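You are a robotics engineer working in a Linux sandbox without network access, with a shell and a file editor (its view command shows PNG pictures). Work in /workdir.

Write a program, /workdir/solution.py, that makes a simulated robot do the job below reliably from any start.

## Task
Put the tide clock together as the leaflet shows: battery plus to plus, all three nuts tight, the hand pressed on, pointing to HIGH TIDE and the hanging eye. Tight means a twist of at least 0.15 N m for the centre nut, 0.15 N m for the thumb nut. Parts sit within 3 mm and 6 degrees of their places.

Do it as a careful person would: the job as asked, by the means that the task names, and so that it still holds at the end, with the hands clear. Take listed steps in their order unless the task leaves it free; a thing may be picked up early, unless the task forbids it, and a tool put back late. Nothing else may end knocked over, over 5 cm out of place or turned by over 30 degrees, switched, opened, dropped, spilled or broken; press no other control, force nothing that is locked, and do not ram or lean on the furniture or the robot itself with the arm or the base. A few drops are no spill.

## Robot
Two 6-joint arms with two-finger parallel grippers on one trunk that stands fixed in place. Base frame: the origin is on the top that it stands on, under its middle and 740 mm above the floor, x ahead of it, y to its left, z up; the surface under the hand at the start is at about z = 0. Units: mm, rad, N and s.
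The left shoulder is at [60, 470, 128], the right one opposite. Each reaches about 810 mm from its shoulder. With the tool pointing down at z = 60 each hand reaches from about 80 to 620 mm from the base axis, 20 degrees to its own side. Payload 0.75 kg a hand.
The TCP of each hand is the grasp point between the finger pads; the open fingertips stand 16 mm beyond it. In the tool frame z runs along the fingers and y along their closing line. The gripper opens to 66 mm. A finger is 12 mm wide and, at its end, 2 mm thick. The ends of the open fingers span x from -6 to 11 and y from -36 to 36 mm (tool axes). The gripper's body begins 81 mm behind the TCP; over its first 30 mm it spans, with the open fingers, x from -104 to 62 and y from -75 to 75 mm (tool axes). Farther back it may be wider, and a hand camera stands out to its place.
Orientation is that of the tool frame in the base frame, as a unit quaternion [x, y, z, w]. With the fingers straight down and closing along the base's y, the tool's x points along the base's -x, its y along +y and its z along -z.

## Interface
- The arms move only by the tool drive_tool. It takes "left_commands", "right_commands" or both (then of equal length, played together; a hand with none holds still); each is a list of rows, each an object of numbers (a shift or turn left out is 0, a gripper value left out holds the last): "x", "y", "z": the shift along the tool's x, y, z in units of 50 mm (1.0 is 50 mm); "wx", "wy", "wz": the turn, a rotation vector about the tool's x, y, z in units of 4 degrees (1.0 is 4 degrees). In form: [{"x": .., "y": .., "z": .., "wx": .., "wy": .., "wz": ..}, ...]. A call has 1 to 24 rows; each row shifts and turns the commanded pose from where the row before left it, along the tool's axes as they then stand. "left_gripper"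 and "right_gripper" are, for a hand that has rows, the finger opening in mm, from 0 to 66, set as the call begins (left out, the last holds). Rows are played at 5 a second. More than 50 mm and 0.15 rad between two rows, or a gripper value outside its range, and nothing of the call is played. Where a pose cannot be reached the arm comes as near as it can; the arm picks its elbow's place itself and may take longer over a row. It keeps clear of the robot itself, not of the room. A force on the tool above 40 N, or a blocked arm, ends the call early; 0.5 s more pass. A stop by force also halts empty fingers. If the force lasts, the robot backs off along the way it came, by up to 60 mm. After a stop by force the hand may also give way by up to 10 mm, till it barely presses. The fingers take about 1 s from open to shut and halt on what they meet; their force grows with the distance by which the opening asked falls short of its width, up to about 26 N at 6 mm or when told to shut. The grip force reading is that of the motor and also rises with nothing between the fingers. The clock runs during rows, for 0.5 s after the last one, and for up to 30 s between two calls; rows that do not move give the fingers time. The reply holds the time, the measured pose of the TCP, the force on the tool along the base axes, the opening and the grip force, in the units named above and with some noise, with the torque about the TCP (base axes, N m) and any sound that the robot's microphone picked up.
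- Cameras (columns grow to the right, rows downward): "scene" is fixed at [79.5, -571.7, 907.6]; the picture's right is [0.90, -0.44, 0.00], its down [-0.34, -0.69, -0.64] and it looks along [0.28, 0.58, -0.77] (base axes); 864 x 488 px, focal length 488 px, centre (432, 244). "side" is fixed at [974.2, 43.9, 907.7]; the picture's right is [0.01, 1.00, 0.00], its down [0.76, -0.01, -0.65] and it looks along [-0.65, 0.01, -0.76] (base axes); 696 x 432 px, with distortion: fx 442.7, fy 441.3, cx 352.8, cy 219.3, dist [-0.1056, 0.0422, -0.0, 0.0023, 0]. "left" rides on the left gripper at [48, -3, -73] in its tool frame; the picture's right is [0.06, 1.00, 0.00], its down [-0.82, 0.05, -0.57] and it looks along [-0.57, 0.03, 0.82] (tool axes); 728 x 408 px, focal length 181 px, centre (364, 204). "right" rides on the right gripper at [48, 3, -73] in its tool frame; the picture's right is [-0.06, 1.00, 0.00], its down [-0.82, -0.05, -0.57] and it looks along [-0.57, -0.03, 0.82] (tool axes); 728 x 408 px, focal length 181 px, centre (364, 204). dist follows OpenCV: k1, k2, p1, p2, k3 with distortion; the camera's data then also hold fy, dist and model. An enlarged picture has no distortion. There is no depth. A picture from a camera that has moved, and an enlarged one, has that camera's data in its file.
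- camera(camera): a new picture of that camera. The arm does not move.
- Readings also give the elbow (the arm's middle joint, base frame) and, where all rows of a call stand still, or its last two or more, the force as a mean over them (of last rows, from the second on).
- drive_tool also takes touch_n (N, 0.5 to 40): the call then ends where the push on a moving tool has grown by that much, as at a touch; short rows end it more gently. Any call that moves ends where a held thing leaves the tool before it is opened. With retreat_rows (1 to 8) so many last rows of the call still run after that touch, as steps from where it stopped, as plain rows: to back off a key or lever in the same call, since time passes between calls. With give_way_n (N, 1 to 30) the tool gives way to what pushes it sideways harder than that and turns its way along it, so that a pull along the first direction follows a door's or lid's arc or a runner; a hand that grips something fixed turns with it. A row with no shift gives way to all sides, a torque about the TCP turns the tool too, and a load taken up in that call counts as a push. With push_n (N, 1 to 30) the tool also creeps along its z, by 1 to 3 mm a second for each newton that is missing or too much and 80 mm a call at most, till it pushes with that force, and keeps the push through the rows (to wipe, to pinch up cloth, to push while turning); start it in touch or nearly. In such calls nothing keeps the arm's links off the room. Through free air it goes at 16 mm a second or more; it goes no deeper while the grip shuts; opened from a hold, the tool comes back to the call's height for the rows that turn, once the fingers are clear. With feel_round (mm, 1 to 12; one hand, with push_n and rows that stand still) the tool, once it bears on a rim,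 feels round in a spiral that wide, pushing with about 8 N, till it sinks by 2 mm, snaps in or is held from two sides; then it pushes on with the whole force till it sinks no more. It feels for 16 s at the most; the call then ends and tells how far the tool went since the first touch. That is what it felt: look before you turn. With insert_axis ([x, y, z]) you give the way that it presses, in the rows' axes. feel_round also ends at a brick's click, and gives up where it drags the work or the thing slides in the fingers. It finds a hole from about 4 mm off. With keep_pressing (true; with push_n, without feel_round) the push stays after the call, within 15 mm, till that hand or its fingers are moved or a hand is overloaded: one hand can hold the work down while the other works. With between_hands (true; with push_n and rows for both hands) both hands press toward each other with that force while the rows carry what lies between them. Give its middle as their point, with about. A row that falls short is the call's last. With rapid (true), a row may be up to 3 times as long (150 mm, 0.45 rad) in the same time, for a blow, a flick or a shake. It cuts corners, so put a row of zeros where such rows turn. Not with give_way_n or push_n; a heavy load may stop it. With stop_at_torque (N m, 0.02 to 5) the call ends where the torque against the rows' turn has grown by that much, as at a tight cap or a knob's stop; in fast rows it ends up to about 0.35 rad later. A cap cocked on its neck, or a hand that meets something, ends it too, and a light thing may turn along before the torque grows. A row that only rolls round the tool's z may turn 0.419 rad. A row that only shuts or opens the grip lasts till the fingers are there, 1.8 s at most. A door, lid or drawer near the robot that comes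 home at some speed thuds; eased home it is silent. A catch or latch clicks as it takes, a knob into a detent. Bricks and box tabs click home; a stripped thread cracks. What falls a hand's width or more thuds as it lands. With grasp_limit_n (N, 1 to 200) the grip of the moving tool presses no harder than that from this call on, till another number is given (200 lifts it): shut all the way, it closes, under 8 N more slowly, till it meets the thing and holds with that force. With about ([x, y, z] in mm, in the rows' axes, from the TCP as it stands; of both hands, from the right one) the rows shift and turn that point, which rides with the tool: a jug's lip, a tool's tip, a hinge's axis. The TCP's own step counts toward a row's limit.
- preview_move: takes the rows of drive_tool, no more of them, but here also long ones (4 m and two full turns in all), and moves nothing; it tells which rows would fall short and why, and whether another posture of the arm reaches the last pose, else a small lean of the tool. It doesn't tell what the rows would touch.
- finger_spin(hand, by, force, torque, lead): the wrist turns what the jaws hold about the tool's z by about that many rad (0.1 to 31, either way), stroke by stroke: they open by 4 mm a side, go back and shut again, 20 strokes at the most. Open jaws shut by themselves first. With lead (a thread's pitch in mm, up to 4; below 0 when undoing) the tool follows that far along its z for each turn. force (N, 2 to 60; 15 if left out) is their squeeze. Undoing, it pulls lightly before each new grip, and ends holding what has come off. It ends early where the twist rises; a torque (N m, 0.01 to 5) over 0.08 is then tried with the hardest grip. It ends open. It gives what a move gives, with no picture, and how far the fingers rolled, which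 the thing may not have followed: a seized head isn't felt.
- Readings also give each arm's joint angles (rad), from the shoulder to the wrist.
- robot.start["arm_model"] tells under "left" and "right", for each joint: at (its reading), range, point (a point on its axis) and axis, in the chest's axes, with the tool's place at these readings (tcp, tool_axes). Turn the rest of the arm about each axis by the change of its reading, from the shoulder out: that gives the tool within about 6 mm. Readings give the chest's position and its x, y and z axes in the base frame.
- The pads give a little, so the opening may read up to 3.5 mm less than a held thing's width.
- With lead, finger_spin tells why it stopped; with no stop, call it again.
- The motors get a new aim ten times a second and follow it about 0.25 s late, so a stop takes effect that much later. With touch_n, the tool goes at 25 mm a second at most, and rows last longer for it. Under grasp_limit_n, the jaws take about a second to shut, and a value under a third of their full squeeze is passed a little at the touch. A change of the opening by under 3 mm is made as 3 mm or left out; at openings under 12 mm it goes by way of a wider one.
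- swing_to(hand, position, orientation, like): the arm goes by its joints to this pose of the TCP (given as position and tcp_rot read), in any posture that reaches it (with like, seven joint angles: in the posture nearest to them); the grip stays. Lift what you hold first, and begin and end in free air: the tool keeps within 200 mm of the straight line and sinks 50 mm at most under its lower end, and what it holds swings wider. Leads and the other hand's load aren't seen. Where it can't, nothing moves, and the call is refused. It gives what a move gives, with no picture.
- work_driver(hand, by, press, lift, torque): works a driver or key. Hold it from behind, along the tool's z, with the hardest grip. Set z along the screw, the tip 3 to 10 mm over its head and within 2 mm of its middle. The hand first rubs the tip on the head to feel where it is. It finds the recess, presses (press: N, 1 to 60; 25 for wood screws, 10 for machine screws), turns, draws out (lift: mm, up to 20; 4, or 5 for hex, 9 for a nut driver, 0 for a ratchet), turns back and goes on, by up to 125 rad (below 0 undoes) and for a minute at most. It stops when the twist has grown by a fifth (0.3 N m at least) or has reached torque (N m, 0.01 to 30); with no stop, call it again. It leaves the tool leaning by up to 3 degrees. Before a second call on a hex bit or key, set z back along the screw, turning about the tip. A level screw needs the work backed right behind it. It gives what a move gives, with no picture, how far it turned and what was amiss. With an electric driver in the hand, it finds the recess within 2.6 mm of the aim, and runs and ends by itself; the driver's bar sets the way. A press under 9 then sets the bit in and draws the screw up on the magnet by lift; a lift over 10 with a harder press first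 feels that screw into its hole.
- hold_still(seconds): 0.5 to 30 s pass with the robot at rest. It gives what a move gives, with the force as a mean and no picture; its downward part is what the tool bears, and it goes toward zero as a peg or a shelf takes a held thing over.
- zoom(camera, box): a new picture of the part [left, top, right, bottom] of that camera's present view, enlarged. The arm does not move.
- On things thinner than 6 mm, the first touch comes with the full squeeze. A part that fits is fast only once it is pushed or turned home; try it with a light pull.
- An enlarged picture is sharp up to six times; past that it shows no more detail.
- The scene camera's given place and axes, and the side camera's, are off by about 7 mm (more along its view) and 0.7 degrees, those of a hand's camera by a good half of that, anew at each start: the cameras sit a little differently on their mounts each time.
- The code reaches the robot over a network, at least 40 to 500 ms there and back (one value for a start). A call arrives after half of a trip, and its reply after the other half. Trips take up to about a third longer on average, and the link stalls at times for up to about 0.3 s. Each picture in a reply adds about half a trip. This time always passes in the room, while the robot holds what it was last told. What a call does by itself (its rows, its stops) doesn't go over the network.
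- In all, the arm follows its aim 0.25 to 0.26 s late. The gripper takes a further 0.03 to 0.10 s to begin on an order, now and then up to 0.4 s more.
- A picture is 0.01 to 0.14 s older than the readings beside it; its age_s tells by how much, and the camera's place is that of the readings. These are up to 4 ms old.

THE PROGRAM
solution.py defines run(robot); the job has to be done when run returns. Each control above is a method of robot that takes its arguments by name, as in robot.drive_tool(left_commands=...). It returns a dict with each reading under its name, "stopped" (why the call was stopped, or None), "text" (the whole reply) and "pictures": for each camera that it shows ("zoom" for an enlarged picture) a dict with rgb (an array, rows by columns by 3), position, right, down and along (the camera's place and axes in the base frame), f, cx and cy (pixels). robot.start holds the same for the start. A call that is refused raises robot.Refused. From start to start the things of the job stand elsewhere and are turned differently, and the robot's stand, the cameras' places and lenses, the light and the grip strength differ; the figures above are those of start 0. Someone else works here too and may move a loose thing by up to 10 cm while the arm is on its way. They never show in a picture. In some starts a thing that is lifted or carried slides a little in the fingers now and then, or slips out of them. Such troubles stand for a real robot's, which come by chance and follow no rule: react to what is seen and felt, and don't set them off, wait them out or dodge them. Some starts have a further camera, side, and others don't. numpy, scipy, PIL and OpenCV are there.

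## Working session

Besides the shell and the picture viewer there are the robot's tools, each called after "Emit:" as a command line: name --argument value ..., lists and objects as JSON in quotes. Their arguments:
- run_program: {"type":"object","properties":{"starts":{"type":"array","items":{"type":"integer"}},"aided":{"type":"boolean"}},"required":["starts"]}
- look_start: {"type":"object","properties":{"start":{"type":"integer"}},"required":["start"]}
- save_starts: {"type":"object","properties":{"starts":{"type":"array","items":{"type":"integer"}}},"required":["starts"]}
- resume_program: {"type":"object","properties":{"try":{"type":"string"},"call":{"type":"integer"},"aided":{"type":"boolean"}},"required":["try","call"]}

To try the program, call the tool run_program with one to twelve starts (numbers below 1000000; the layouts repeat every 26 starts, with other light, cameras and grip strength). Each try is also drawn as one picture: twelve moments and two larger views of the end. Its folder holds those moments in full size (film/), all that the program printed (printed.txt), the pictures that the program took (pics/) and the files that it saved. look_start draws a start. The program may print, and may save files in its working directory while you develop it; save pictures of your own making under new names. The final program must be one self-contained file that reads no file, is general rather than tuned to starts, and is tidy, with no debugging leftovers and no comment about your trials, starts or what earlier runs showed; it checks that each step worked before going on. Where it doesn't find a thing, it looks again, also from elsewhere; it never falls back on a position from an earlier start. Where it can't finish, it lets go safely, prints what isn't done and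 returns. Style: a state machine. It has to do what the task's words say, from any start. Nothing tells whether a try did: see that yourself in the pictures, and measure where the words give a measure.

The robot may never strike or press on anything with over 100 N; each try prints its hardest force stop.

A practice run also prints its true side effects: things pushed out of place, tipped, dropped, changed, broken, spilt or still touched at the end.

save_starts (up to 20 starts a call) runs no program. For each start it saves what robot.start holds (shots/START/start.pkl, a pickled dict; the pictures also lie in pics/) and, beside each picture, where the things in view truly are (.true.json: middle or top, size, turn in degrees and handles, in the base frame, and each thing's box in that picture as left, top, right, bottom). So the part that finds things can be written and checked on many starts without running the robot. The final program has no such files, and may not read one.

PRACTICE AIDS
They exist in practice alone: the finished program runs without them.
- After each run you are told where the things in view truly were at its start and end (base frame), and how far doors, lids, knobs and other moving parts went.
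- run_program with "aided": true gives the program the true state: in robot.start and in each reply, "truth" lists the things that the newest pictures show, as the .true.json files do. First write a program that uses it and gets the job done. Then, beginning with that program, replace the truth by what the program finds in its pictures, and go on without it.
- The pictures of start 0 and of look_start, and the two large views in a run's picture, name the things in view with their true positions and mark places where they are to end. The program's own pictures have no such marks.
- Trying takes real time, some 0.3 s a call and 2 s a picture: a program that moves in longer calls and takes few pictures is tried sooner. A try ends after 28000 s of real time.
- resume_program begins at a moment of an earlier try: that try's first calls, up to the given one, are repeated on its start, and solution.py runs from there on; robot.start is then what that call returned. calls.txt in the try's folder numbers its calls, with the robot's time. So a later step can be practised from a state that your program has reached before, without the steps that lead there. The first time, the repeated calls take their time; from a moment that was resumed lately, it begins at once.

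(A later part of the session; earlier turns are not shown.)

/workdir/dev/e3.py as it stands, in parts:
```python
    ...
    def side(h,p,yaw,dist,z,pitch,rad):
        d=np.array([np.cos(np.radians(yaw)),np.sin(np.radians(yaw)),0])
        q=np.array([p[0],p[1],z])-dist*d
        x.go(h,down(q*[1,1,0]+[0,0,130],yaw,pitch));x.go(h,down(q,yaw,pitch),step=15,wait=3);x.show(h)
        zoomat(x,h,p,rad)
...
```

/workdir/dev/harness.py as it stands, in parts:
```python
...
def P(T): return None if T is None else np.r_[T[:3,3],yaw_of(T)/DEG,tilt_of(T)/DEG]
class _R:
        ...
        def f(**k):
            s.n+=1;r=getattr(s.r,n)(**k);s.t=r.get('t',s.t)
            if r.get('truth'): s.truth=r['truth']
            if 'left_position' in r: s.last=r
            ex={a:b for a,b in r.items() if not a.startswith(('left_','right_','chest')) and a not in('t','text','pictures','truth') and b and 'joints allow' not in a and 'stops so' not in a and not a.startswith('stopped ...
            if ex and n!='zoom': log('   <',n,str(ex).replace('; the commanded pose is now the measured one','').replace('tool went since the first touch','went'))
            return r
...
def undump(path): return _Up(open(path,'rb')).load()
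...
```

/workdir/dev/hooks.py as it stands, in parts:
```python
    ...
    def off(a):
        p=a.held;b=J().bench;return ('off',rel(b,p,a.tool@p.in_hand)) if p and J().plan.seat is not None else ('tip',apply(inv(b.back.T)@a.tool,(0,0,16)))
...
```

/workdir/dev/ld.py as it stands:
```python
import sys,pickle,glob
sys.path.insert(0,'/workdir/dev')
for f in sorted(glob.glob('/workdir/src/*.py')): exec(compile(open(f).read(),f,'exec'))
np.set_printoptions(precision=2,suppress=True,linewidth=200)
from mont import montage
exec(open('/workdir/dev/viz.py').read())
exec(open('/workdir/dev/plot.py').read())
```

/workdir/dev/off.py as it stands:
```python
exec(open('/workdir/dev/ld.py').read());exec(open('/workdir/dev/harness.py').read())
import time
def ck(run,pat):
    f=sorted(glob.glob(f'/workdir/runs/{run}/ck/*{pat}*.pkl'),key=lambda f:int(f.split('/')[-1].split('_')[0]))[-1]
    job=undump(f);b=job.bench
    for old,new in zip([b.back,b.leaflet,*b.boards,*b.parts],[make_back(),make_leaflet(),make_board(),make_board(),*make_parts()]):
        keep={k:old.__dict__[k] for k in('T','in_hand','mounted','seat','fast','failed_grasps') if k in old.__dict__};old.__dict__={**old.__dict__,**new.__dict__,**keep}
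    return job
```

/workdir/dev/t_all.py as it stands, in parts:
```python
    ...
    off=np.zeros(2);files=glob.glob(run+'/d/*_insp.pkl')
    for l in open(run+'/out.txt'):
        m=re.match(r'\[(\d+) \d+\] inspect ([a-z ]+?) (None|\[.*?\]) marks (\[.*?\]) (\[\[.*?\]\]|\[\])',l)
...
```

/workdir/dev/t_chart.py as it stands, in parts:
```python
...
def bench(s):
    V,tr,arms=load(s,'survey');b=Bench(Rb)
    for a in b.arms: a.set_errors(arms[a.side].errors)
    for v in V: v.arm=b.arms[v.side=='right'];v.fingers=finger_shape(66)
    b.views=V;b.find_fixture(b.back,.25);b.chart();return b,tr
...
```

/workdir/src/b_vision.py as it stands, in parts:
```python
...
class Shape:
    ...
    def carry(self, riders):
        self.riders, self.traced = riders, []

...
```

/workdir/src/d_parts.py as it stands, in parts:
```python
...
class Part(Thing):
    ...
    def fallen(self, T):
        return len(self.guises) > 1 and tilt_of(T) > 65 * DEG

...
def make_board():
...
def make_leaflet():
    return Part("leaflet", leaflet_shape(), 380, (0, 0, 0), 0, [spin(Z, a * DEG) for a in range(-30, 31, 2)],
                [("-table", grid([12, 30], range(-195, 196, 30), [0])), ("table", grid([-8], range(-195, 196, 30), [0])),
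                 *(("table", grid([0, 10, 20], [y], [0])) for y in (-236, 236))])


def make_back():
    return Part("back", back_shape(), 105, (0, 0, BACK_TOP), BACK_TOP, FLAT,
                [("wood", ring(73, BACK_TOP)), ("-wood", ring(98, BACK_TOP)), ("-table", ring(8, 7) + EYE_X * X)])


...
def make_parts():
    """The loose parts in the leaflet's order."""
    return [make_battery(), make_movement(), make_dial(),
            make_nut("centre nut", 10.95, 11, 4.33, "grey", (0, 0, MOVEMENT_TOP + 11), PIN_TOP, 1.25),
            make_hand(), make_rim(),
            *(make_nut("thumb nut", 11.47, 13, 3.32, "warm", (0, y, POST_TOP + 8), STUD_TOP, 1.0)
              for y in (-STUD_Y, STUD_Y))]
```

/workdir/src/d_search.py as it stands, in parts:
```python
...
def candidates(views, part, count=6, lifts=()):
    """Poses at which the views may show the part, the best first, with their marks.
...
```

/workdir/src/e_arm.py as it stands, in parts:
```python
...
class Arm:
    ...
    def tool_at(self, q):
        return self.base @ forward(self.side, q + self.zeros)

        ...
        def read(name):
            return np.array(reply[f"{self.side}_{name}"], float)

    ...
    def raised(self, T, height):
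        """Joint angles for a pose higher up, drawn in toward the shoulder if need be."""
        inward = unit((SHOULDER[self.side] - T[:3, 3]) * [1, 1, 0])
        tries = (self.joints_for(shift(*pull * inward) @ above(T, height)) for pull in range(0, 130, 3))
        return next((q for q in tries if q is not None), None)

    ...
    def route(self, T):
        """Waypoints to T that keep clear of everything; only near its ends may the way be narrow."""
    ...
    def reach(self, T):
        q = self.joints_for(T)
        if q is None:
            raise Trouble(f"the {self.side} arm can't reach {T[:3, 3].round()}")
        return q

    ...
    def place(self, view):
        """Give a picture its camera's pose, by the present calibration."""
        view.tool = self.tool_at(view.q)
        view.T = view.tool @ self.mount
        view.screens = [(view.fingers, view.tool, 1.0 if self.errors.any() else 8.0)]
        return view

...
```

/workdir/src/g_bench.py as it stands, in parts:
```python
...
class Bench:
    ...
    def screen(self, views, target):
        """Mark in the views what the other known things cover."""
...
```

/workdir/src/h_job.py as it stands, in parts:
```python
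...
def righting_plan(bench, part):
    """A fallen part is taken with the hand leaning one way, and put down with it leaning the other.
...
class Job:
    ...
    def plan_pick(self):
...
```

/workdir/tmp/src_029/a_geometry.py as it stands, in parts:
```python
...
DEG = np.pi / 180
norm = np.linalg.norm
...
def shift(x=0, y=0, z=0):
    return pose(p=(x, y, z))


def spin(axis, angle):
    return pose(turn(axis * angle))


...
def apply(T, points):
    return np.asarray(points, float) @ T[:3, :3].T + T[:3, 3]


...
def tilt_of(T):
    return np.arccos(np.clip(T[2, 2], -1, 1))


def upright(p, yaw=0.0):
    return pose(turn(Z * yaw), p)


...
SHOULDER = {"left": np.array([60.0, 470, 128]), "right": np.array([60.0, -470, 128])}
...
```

```bash
cd /workdir && cat >> dev/off.py <<'E'
def ckn(run,n):
    num=lambda f:int(f.split('/')[-1].split('_')[0]);j=undump(max((c for c in glob.glob(f'/workdir/runs/{run}/ck/*.pkl') if num(c)<=n),key=lambda c:(num(c),'PLAN' in c)));b=j.bench
    for o,new in zip([b.back,b.leaflet,*b.boards,*b.parts],[make_back(),make_leaflet(),make_board(),make_board(),*make_parts()]):
        o.__dict__={**new.__dict__,**{x:o.__dict__[x] for x in('T','in_hand','mounted','seat','fast')}}
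    b.back.shape.carry([(p.shape,p.seat) for p in b.parts if p.mounted]);return j
E
cat > tmp/q.py <<'E'
exec(open('/workdir/dev/off.py').read())
for run,n in (('029_start106',240),('029_start111',613)):
    j=ckn(run,n);b=j.bench;p=j.part;t=time.time();print(run,[(round(float(m),2),apply(T,p.core).round().tolist(),round(tilt_of(T)/DEG)) for m,T in candidates(b.screen(b.views,p),p,13,(0,))[:5]],time.time()-t)
E
cat > tmp/q2.py <<'E'
exec(open('/workdir/dev/off.py').read())
def show(j):
    b,p=j.bench,j.part;print('from',apply(p.T,p.core),'axis',p.T[:3,2])
    for i in range(4):
        if not p.fallen(p.T): break
        t=time.time();pl=righting_plan(b,p)
        if not pl.arm: print('  none');break
        p.T=pl.place;print('  ',pl.arm.side,round(pl.cost,1),apply(p.T,p.core),p.T[:3,2],'%.1fs'%(time.time()-t))
for n in (719,742,775): show(ckn('029_start112',n))
for c,a in (((158.5,-146.5,11),0),((185.5,-308.7,11),90)):
    j=ckn('029_start111',613);j.part.T=upright(c,a*DEG+np.pi)@spin(Y,np.pi/2)@shift(*-j.part.core);j.bench.parts[7].T=None;show(j)
j=ckn('029_start105',269);a=j.arm;goal=j.plan.place@j.plan.grasp.T;t=time.time();print(a.route(a.tool_at(a.raised(goal,60))),time.time()-t)
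for s in (104,106,109,111,112):
    n=min(int(f.split('/')[-1].split('_')[0]) for f in glob.glob(f'runs/029_start{s}/ck/*PLAN_PICK_rim*'));j=ckn(f'029_start{s}',n);t=time.time();j.plan_pick();pl=j.plan
    print(s,P(j.bench.back.T)[:2],pl.arm.side,round(pl.cost,2),pl.seat is None,P(pl.place),'q3',pl.arm.reach(pl.place@pl.grasp.T)[2].round(2),'%.1fs'%(time.time()-t),end=' ')
    if pl.seat is None: j.part.T=pl.place;j.plan_pick();pl=j.plan;print('->',pl.arm.side,round(pl.cost,2),pl.seat is None,'q3',pl.arm.reach(j.part.T@pl.grasp.T)[2].round(2),end='')
    print()
E
(python3 tmp/q.py > tmp/c1.txt 2>&1 & python3 tmp/q2.py > tmp/c2.txt 2>&1; wait); cat tmp/c1.txt tmp/c2.txt
```

```text
029_start106 [(0.65, [291.0, 354.0, 26.0], 91), (0.32, [334.0, 373.0, 26.0], 89), (0.29, [320.0, 359.0, 27.0], 91), (0.25, [436.0, 401.0, 26.0], 88), (0.24, [467.0, -137.0, 27.0], 136)] 9.090830326080322
029_start111 [(0.54, [399.0, 84.0, 10.0], 6), (0.5, [155.0, -144.0, 14.0], 51), (0.45, [184.0, -312.0, 12.0], 50), (0.36, [338.0, -599.0, 12.0], 23), (0.31, [473.0, -530.0, 11.0], 25)] 5.516374349594116
from [191.5   50.06   6.1 ] axis [ 0.01 -0.   -1.  ]
   left 19.5 [140.09 131.94  12.33] [ 0.98  0.01 -0.17] 1.1s
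   left 17.6 [ 98.   169.91  12.33] [-0.   -0.98 -0.17] 0.7s
   left 17.5 [ 50.   201.91  12.33] [-0.   -0.98 -0.17] 0.7s
   left 7.0 [ 94.73 164.     9.73] [ 0.54 -0.    0.84] 0.6s
from [137.81 134.02  11.45] axis [ 1.    0.01 -0.  ]
   left 15.9 [ 98.   170.    11.71] [-0. -1. -0.] 0.8s
   left 15.8 [ 50.   202.    11.71] [-0. -1. -0.] 0.7s
   left 5.3 [ 95.64 164.     8.29] [ 0.39 -0.    0.92] 0.5s
from [ 98.82 171.74  11.81] axis [ 0.01 -1.   -0.01]
   left 15.8 [ 50.   202.    11.68] [-0.   -1.   -0.01] 0.7s
   left 5.3 [ 95.6  164.     8.35] [ 0.4  -0.    0.92] 0.6s
from [ 158.5 -146.5   11. ] axis [-1.  0.  0.]
   right 4.0 [131.04   4.     7.68] [-0.17  0.    0.98] 0.6s
from [ 185.5 -308.7   11. ] axis [-0. -1.  0.]
   right 16.0 [130.    10.    11.68] [ 0. -1.  0.] 0.6s
   left 4.7 [144.96 132.     7.68] [ 0.17 -0.    0.98] 0.7s
None 0.560767650604248
104 [341.3  102.69] right 0.28 True [130. 116.   0.  90.   0.] q3 1.0 10.3s -> left 0.16 False q3 1.8
106 [288.42  98.14] right 6.07 False [288.42  98.14  18.52  -1.08   0.  ] q3 0.88 1.8s 
109 [303.75  95.78] right 1.79 True [  82. -156.    0.  180.    0.] q3 2.13 9.2s -> left 2.03 False q3 0.84
111 [311.35  95.07] right 1.24 True [114. 148.   0.  90.   0.] q3 0.84 9.0s -> left 0.13 False q3 1.95
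112 [303.16  81.17] right 4.78 False [ 303.16   81.17   18.12 -176.38    0.  ] q3 0.9 0.6s 
```

```bash
cd /workdir && cat > tmp/q.py <<'E'
exec(open('/workdir/dev/off.py').read())
import re
for run in sorted(glob.glob('runs/02[4-9]_start*')):
    F=sorted(glob.glob(run+'/ck/*_INSERT_rim*'),key=lambda f:int(f.split('/')[-1].split('_')[0]))
    if not F: continue
    try: j=undump(F[0])
    except Exception: continue
    a=j.arm;txt=open(run+'/out.txt').read();seg=txt[txt.index('INSERT rim'):];seg=seg[:seg.index('=====')]
    offs=np.array([m.split() for m in re.findall(r'stage.* off \[(.*?)\]',seg)],float)
    print(run[5:],a.side[0],round(norm((j.bench.back.T[:3,3]-SHOULDER[a.side])[:2])),'q3 %.2f'%a.q[2],'tries',len(F),' '.join('%.1f@%d'%(norm(o[:2]),o[2]) for o in offs))
E
python3 tmp/q.py | sort -k2,2 -k3,3n
```

```text
029_start107 l 435 q3 1.66 tries 1 0.5@24 0.7@18 0.4@13 0.3@8 0.5@4 0.4@0
028_start81 l 437 q3 1.52 tries 2 0.9@25 1.0@21 0.9@18
026_start36 l 459 q3 1.53 tries 1 0.8@25 1.3@19 1.2@14 0.9@10 1.0@4 1.3@-1 0.9@-1
027_start53 r 549 q3 1.11 tries 1 0.5@25 0.2@19 0.2@14 0.7@9 0.4@4 0.4@0
024_start27 r 550 q3 0.99 tries 1 1.0@26 1.3@21 0.9@14 0.7@9 0.6@3 1.2@0 2.0@-1
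026_start27 r 550 q3 1.13 tries 1 0.4@25 0.7@19 1.2@14 0.8@10 1.0@4 1.0@0 1.4@0
027_start61 r 558 q3 0.95 tries 1 0.9@26 0.9@21 1.3@15 1.2@9 1.2@4 0.9@0
026_start37 r 600 q3 0.76 tries 1 0.4@25 0.2@16 0.5@13 0.5@7 0.5@2 0.1@0
026_start34 r 601 q3 0.88 tries 1 0.3@26 1.2@19 0.6@16 1.4@9 0.9@4 0.9@0
029_start112 r 602 q3 0.88 tries 1 0.5@26 1.1@20 1.2@14 0.5@10 0.9@3 0.2@0 0.9@0
027_start60 r 604 q3 0.87 tries 1 0.5@25 1.6@18 1.0@12 0.6@9 0.6@4 0.5@0 0.5@0
024_start28 r 609 q3 0.71 tries 1 0.2@28 0.8@23 0.3@17 1.6@15 1.2@5 1.4@1 1.8@0
026_start28 r 609 q3 0.85 tries 1 0.4@24 0.4@20 0.7@14 1.0@8 1.1@3 1.4@0 1.7@0
028_start80 r 611 q3 0.88 tries 1 0.4@26 0.1@20 0.2@14 0.3@8 0.4@2 0.6@-1 1.2@-1
029_start106 r 612 q3 0.84 tries 1 0.7@25 0.8@17 0.8@13 0.5@9 0.1@3 0.5@0
026_start31 r 616 q3 0.84 tries 1 0.8@25 0.2@19 0.2@14 0.4@9 1.1@4 1.3@0
028_start83 r 617 q3 0.68 tries 1 0.5@26 0.1@20 0.3@15 1.3@5 0.4@4 0.9@0 0.9@0
026_start32 r 618 q3 0.73 tries 1 0.1@25 0.2@17 0.3@14 0.6@9 0.6@3 0.8@0
027_start57 r 618 q3 0.84 tries 1 0.4@24 0.9@17 1.1@12 0.7@9 0.5@4 0.6@0 0.3@0
027_start59 r 618 q3 0.76 tries 1 0.4@24 0.6@17 0.4@11 0.8@5 0.9@1 0.8@0 0.9@0
028_start84 r 618 q3 0.71 tries 1 0.2@26 0.3@19 0.9@12 0.7@7 0.9@3 0.4@0
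028_start85 r 618 q3 0.75 tries 1 0.2@26 0.6@19 1.0@11 1.3@5 0.8@2 0.6@0
026_start30 r 619 q3 0.85 tries 1 0.6@23 1.1@18 1.0@13 0.9@5 0.9@0
026_start33 r 619 q3 0.76 tries 1 0.2@26 0.7@19 0.5@19 0.4@12 0.8@7 0.7@2 0.8@0
027_start58 r 619 q3 0.70 tries 1 0.2@25 1.0@19 1.1@14 1.0@11 0.8@6 0.8@0 1.2@0
029_start110 r 619 q3 0.69 tries 1 0.3@25 0.7@16 0.7@12 0.6@8 0.6@2 0.3@0
029_start111 r 619 q3 0.76 tries 3 0.6@28 2.1@20
027_start56 r 620 q3 0.81 tries 1 0.6@26 1.0@19 1.1@14 1.3@9 1.6@4 1.4@0
029_start104 r 637 q3 0.95 tries 1 0.3@24 0.1@19 0.7@14 0.6@10 0.1@1 0.1@0 1.4@0
026_start26 r 638 q3 0.92 tries 1 0.8@26 0.5@20 0.6@13 1.2@8 1.5@3 1.4@0 1.5@0
027_start62 r 639 q3 0.98 tries 1 0.5@26 1.3@20 1.0@15 1.1@11 1.1@5 1.8@-1 0.5@0
028_start88 r 639 q3 0.99 tries 1 0.3@25 0.5@21 1.2@12 1.2@9 0.8@4 0.8@0
024_start26 r 641 q3 0.76 tries 4 0.3@27 1.2@21 2.1@18
027_start64 r 650 q3 0.87 tries 1 0.1@28 1.4@19 0.5@15 0.5@10 0.2@4 0.9@0
027_start55 r 666 q3 0.94 tries 1 0.2@24 0.6@17 0.4@13 0.4@9 0.6@3 0.7@0 1.1@0
024_start29 r 668 q3 0.82 tries 1 0.3@27 0.4@22 0.6@17 0.5@11 0.3@5 0.4@0 0.6@0
026_start29 r 668 q3 0.96 tries 1 0.5@25 0.9@20 1.0@15 0.4@10 0.2@5 0.6@0
```

```bash
cd /workdir && wc -l src/*.py && cat src/e_arm.py
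```

```text
  151 src/a_geometry.py
  274 src/b_vision.py
  179 src/c_shapes.py
  185 src/d_parts.py
  205 src/d_search.py
  366 src/e_arm.py
   66 src/f_calib.py
  243 src/g_bench.py
  492 src/h_job.py
 2161 total


# -------------------------------------------------------------------- arms

CAMERA_MOUNT = {"left": pose(turn([-0.48981, -0.46165, 1.4598]), [47.6, -2.85, -73]),
                "right": pose(turn([-0.46949, -0.49722, 1.57475]), [47.6, 2.85, -73])}
CAMERA_F, CAMERA_SIZE = 181.0, np.array([728, 408])
ERROR_SIZES = np.r_[10, 3, 2, 0.005, 0.012, 0.012,       # the arm's foot
                    0.008, 0.04, 0.04, 0.04,             # zeros of the elbow and wrist joints
                    5, 5, 5, 0.006, 0.006, 0.006]        # the camera on its mount
ROW_NAMES, ROW_UNITS = ("x", "y", "z", "wx", "wy", "wz"), np.repeat([50, 4 * DEG], 3)
OPEN, HOVER, RUN_UP = 66, 50, 22
FINGERTIPS = np.array([(3.4, -10, 16), (3.4, 10, 16)])
WIND_UP = np.array([0.015, -0.07, -0.035, 0.035, 0.06, 0.025])      # takes every joint past its slack
LIFT = np.array([0, -0.036, -0.016, 0, 0.009, 0])                   # how the joints lag on the way up
CREEP = np.array([0, 0, 0, 0, 0.003, 0])                            # and in a slow descent


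def above(T, height):
    """A tool pose raised within the plane of its fingers."""
    return shift(*height * unit(Z - T[2, 1] * T[:3, 1])) @ T


class Trouble(Exception):
    """A step did not work out; the state machine decides how to go on."""


class Arm:
    """One arm with its camera. Poses are true ones: the readings, corrected by calibration."""

    def __init__(self, robot, side, obstacles):
        self.robot, self.side, self.obstacles = robot, side, obstacles
        self.other, self.held, self.adrift, self.parked = None, None, True, False
        self.set_errors(0 * ERROR_SIZES)
        self.note(robot.start)
        self.aim, self.trail, self.tare, self.heard_snap = self.q, np.zeros(6), 0.0, False
        self.home = pointing_down(SHOULDER[side] + (260, 0, 110))

    # ---- where it is

    def set_errors(self, errors):
        foot = shift(*SHOULDER[self.side])
        self.errors = errors
        self.base = nudge(foot, errors[:6]) @ inv(foot)
        self.zeros = np.r_[0, 0, errors[6:10]]
        self.mount = nudge(np.eye(4), errors[10:]) @ CAMERA_MOUNT[self.side]

    def tool_at(self, q):
        return self.base @ forward(self.side, q + self.zeros)

    @property
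    def tool(self):
        return self.tool_at(self.q)

    def joints_for(self, T):
        q = inverse(self.side, inv(self.base) @ T)
        return q - self.zeros if q is not None and within_limits(q - self.zeros) else None

    def note(self, reply):
        """Take the readings; the tool's pose sharpens the coarser joint angles."""
        def read(name):
            return np.array(reply[f"{self.side}_{name}"], float)

        q = np.delete(read("joint angles"), 2) * JOINT_SIGNS[self.side]
        T = forward(self.side, q)
        weights = np.repeat([0.04, 2.5], 3)
        miss = np.r_[read("position") - T[:3, 3],
                     rotvec(Rotation.from_quat(read("tcp_rot")).as_matrix() @ T[:3, :3].T)]
        J = jacobian(self.side, q, T[:3, 3]) * weights[:, None]
        self.q = q + np.linalg.solve(J.T @ J + np.eye(6), J.T @ (miss * weights))
        self.opening, self.force, self.torque = float(read("grip_width")), read("wrist_force"), read("moment")

    def call(self, control, **arguments):
        try:
            reply = getattr(self.robot, control)(**arguments)
        except self.robot.Refused as refusal:
            raise Trouble(f"{control} was refused: {refusal}")
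        self.heard_snap |= "snap" in str(reply.get("heard"))
        if f"{self.side}_position" in reply:
            for arm in (self, self.other):
                arm.note(reply)
                if reply["stopped"]:
                    arm.aim, arm.adrift = arm.q, True
        return reply

    # ---- keeping clear

    def clearance(self, T, opening, ignore=(), load=None):
        """The least room in mm around the gripper, the forearm and the load."""
        q = self.joints_for(T)
        if q is None:
            return -np.inf
        points, room = gripper_points(round(opening))
        elbow, wrist = (F[:3, 3] for F in link_frames(self.side, q)[1:3])
        points = np.r_[apply(T, points), np.linspace(elbow, wrist, 9)]
        room = np.r_[room, np.full(9, 45)]
        if load is not None:
            points, room = np.r_[points, apply(T, load)], np.r_[room, np.zeros(len(load))]
        least = (points[:, 2] - room).min()
        for thing in self.obstacles:
            if thing.T is not None and thing not in ignore:
                near = norm(points - thing.T[:3, 3], axis=1) < thing.extent + room + 40
                if near.any():
                    gaps = thing.shape.distance(apply(inv(thing.T), points[near]))
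                    least = min(least, (gaps - room[near]).min())
        return least

    def steps(self, a, b, mm, angle):
        """Joint positions from a to b, so close that no step exceeds mm or angle."""
        count = 1
        while True:
            path = np.linspace(a, b, count + 1)
            poses = [forward(self.side, q) for q in path]
            moves = np.array([between(A, B) for A, B in zip(poses, poses[1:])])
            excess = max(norm(moves[:, :3], axis=1).max() / mm, norm(moves[:, 3:], axis=1).max() / angle,
                         np.abs(b - a).max() / count / (2 * angle))
            if excess <= 1:
                return list(path[1:])
            count = max(count + 1, int(count * excess))

    def raised(self, T, height):
        """Joint angles for a pose higher up, drawn in toward the shoulder if need be."""
        inward = unit((SHOULDER[self.side] - T[:3, 3]) * [1, 1, 0])
        tries = (self.joints_for(shift(*pull * inward) @ above(T, height)) for pull in range(0, 130, 3))
        return next((q for q in tries if q is not None), None)

    def detours(self, T):
        """Ways to T, as lists of joint positions to pass: straight, over the top, then round."""
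        yield []
        tops = [[self.raised(P, max(z - P[2, 3], 0)) for P in (self.tool, T)] for z in (140, 220)]
        yield from ([q for q in top if q is not None] for top in tops)
        tops = [(a, b) for a, b in tops if a is not None and b is not None]
        for a, b in tops:
            for via in (np.r_[a[:5], b[5]], np.r_[b[:5], a[5]], self.reach(self.home)):
                yield [a, via, b]
        draws = np.random.default_rng(0).uniform([0, -0.7, -0.4, -0.4], [1, 0.7, 0.1, 0.4], (30, 4))
        for (share, waist, shoulder, elbow), (a, b) in product(draws, tops):
            if within_limits(via := a + share * (b - a) + (waist, shoulder, elbow, 0, -shoulder - elbow, 0)):
                yield [a, via, b]

    def route(self, T):
        """Waypoints to T that keep clear of everything; only near its ends may the way be narrow."""
        load = apply(self.held.in_hand, self.held.shape.points[::6]) if self.held else None

        def room(tool):
            return self.clearance(tool, self.opening, load=load)

        def free(tool):
            return room(tool) > min(22, *(gap - 2 + 0.15 * norm((tool - end)[:2, 3]) for end, gap in ends))

        goal = self.joints_for(T)
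        if goal is None:
            return None
        here = np.clip(self.q, JOINT_LOW + 1e-3, JOINT_HIGH - 1e-3)
        ends = [(end, room(end)) for end in (self.tool_at(here), T)]
        for vias in self.detours(T):
            stops = [here, *vias, goal]
            if all(free(self.tool_at(q)) for a, b in zip(stops, stops[1:]) for q in self.steps(a, b, 25, 0.25)):
                return stops[1:]
        return None

    # ---- moving

    def drive(self, aims, opening=None):
        """Command these joint positions, one per row. Returns why it stopped, if it did."""
        poses = [forward(self.side, q) for q in (self.aim, *aims)]
        rows = [dict(zip(ROW_NAMES, (between(A, B) / ROW_UNITS).tolist())) for A, B in zip(poses, poses[1:])]
        options = {} if opening is None else {f"{self.side}_gripper": float(opening)}
        for first in range(0, len(rows), 24):
            reply = self.call("drive_tool", **{f"{self.side}_commands": rows[first:first + 24]}, **options)
            stopped = reply["stopped"] or ("out of reach" if "out of reach" in reply["text"] else None)
            if stopped:
                self.aim, self.adrift = self.q, True
                return stopped
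        self.aim = aims[-1]

    def move(self, aims):
        if stopped := self.drive(aims):
            raise Trouble(f"the {self.side} arm was stopped: {stopped}")

    def swing(self, q):
        """A move by the joints, after which the commanded pose is known for sure."""
        T = forward(self.side, q)
        reply = self.call("swing_to", hand=self.side, position=T[:3, 3].tolist(),
                          orientation=Rotation.from_matrix(T[:3, :3]).as_quat().tolist(),
                          like=np.insert(q * JOINT_SIGNS[self.side], 2, 0).tolist())
        if reply["stopped"]:
            raise Trouble(f"the {self.side} arm was stopped: {reply['stopped']}")
        self.aim, self.adrift = q, False

    def travel(self, T, rest=2):
        """Go through free air to T and rest there for so many rows; the other arm makes room."""
        if T is not self.home:
            self.other.park()
        route, self.parked = self.route(T), False
        if route is None:
            raise Trouble(f"the {self.side} arm has no free way to {T[:3, 3].round()}")
        path = [q + LIFT for a, b in zip([self.q, *route], route) for q in self.steps(a, b, 42, 0.13)]
        if self.adrift:
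            self.swing(path[0])
        self.move(self.steps(self.aim, path[0], 42, 0.13) + path[1:] + path[-1:] * rest)

    def hover(self, T, height):
        top = self.raised(T, height)
        self.travel(T if top is None else self.tool_at(top), rest=4)

    def park(self):
        if not self.parked or self.tool[2, 3] < self.home[2, 3] - 60:
            self.travel(self.home, rest=0)
            self.parked = True

    def reach(self, T):
        q = self.joints_for(T)
        if q is None:
            raise Trouble(f"the {self.side} arm can't reach {T[:3, 3].round()}")
        return q

    def with_wrist_at(self, T, angle, centre):
        """Pose T turned about its z through one of its points till the wrist stands at an angle."""
        q = inverse(self.side, inv(self.base) @ T)
        if q is None:
            raise Trouble(f"the {self.side} arm can't reach {T[:3, 3].round()}")
        return T @ shift(*centre) @ spin(Z, angle + self.zeros[5] - q[5]) @ shift(*-centre)

    def rise(self, height, rest=2):
        """Draw straight back, the way the fingers came."""
        start, path = self.tool, [self.aim]
        for stage in np.linspace(0, height, int(height / 14) + 2):
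            if (q := self.raised(start, stage)) is not None:
                path += self.steps(path[-1], q + self.trail + LIFT, 42, 0.13)
        self.move(path[1:] + path[-1:] * rest)
        if self.tool[2, 3] < start[2, 3] + height - 25:
            raise Trouble(f"the {self.side} hand doesn't come free")

    def column(self, T, heights):
        """Commands that bring the tool down through these heights over T.

        Far out the shoulder would have to turn back on the way, and would stick:
        there it stays as it is, and the other joints make up for it.
        """
        goal, aims = self.reach(T), []
        for height in heights:
            q = self.raised(T, height)
            backward = np.sign(height) * max(np.sign(height) * (q[1] - goal[1]), 0)
            J = jacobian(self.side, q, forward(self.side, q)[:3, 3]) * np.repeat([1, 200], 3)[:, None]
            others = np.linalg.lstsq(np.delete(J, 1, axis=1), J[:, 1] * backward, rcond=None)[0]
            aims.append(q + np.insert(others, 1, -backward) + self.trail)
        return aims

    def descend(self, T):
        """Come down onto T so that every joint arrives from the same side each time."""
        path = self.column(T, (RUN_UP, RUN_UP / 2, 0, 0, 0))
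        wound = path[0] + WIND_UP
        stops = [self.aim, self.q + LIFT, path[0] + LIFT, wound]
        run_in = [q for a, b, mm in zip(stops, stops[1:], (42, 20, 42)) for q in self.steps(a, b, mm, 0.13)]
        self.move([*run_in, *np.linspace(wound, path[0], 4)[:-1], *path])

    def miss(self, T, points=FINGERTIPS):
        """How far points of the tool are from where pose T has them: sideways, and up or down."""
        gaps = apply(self.tool, points) - apply(T, points)
        return np.array([norm(gaps[:, :2], axis=1).max(), abs(gaps[:, 2].mean())])

    @property
    def push(self):
        return self.force[2] - self.tare

    def lower(self, T, tolerance, points=FINGERTIPS):
        """Bring the tool to T. The joints stick, so a miss is mended by coming down anew."""
        self.heard_snap = False
        if self.miss(T).max() > 25:
            self.trail = np.zeros(6)
            self.descend(above(T, 20))
            self.trail, self.tare = self.aim - self.q, self.force[2]
        for i in range(10):
            self.descend(T)
            if self.push > 12:
                raise Trouble(f"the {self.side} hand met something")
            if np.all(self.miss(T, points) < np.multiply(tolerance, 1 + max(i - 2, 0) / 6)):
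                break
            self.trail = self.trail + np.clip(self.reach(T) - self.q, -0.03, 0.03) / min(1.3 + i / 2, 2.5)

    def sink(self, T):
        """Go on straight down to T and a little beyond, in stages, till the tool is held up."""
        start = self.tool[2, 3] - T[2, 3]
        heights = np.linspace(start, -6, int(max(start, 0) / 6) + 3)
        aims = self.column(above(T, start), heights - start)
        for height, q in zip(heights[1:], aims[1:] + (self.aim - aims[0] + CREEP)):
            stopped = self.drive([q] * 3)
            if stopped or self.push > 5 or self.tool[2, 3] - T[2, 3] > height + 6:
                break

    def bear(self, force):
        """Lean on what the tool stands on with so many N, or till it snaps in."""
        for _ in range(8):
            missing = min((10 if self.heard_snap else force) - self.push, 8)
            rates = jacobian(self.side, self.q, apply(forward(self.side, self.q), 12 * Z))[2] / 1000
            aim = self.aim - missing * rates / JOINT_STIFFNESS
            if missing < 2 or self.drive([(self.aim + aim) / 2] + [aim] * 3):
                break

    def withdraw(self):
        """Ease off, open the fingers a little, draw them back, and open them wide."""
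        if self.tool[2, 3] < 120:
            self.drive(self.steps(self.aim, self.q + self.trail, 10, 0.1))
            self.grip(min(self.opening + 11, OPEN))
            self.rise(HOVER + 10)
        if self.opening < OPEN - 3:
            self.grip(OPEN)

    def let_go(self):
        self.held.T, self.held = self.tool @ self.held.in_hand, None
        self.withdraw()

    def set_down(self):
        """Lower the load, if there is one, onto whatever is under it."""
        if self.held:
            self.sink(above(self.tool, -self.held.lowest(self.tool @ self.held.in_hand)))
            self.let_go()

    def roll(self, angle, opening=None, step=0.4):
        """Set the fingers, then turn the wrist alone; above 0 is clockwise, seen from above."""
        aims = np.linspace(self.aim, self.aim + angle * np.eye(6)[5], int(abs(angle) / step) + 2)
        return self.drive(list(aims), opening)

    def twist(self, angle, axle):
        """Turn the tool slowly clockwise about the z of a frame that rides on it."""
        A = self.tool_at(self.aim) @ axle
        turns = np.linspace(0, -angle, int(abs(angle) / 0.13) + 2)[1:]
        aims = [self.reach(A @ spin(Z, a) @ inv(axle)) for a in turns]
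        self.move(aims + aims[-1:] * 3)

    def grip(self, opening, rows=1):
        self.drive([self.aim] * rows, opening)

    # ---- looking

    def picture(self, box):
        low = np.clip(np.round(box[:2]), 0, CAMERA_SIZE - 40)
        high = np.clip(np.round(box[2:]), low + 40, CAMERA_SIZE)
        reply = self.call("zoom", camera=self.side, box=[int(edge) for edge in (*low, *high)])
        view = View(reply["pictures"]["zoom"])
        q = inverse(self.side, view.T @ inv(CAMERA_MOUNT[self.side]))
        view.q = self.q if q is None else q
        view.arm, view.fingers = self, finger_shape(self.opening)
        return self.place(view)

    def place(self, view):
        """Give a picture its camera's pose, by the present calibration."""
        view.tool = self.tool_at(view.q)
        view.T = view.tool @ self.mount
        view.screens = [(view.fingers, view.tool, 1.0 if self.errors.any() else 8.0)]
        return view

    def look(self, points, margin):
        """An enlarged picture of these points and so many mm around them."""
        c = apply(inv(self.tool @ self.mount), np.atleast_2d(points))
        depth = np.maximum(c[:, 2:], 30)
        low = (CAMERA_F * (c[:, :2] - margin) / depth).min(0)
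        high = (CAMERA_F * (c[:, :2] + margin) / depth).max(0)
        middle, half = (low + high + CAMERA_SIZE) / 2, np.maximum((high - low) / 2, CAMERA_SIZE / 12)
        return self.picture(np.r_[middle - half, middle + half])

    def vantage(self, point, distance, yaw, lean=0.0, aside=0.0):
        """The tool pose from which the camera sees a point clear of the fingers."""
        T = pointing_down(0 * Z, yaw, lean)
        return shift(*(point - apply(T, self.mount[:3, 3] + distance * unit(np.array([-0.22, aside, 1]))))) @ T
```

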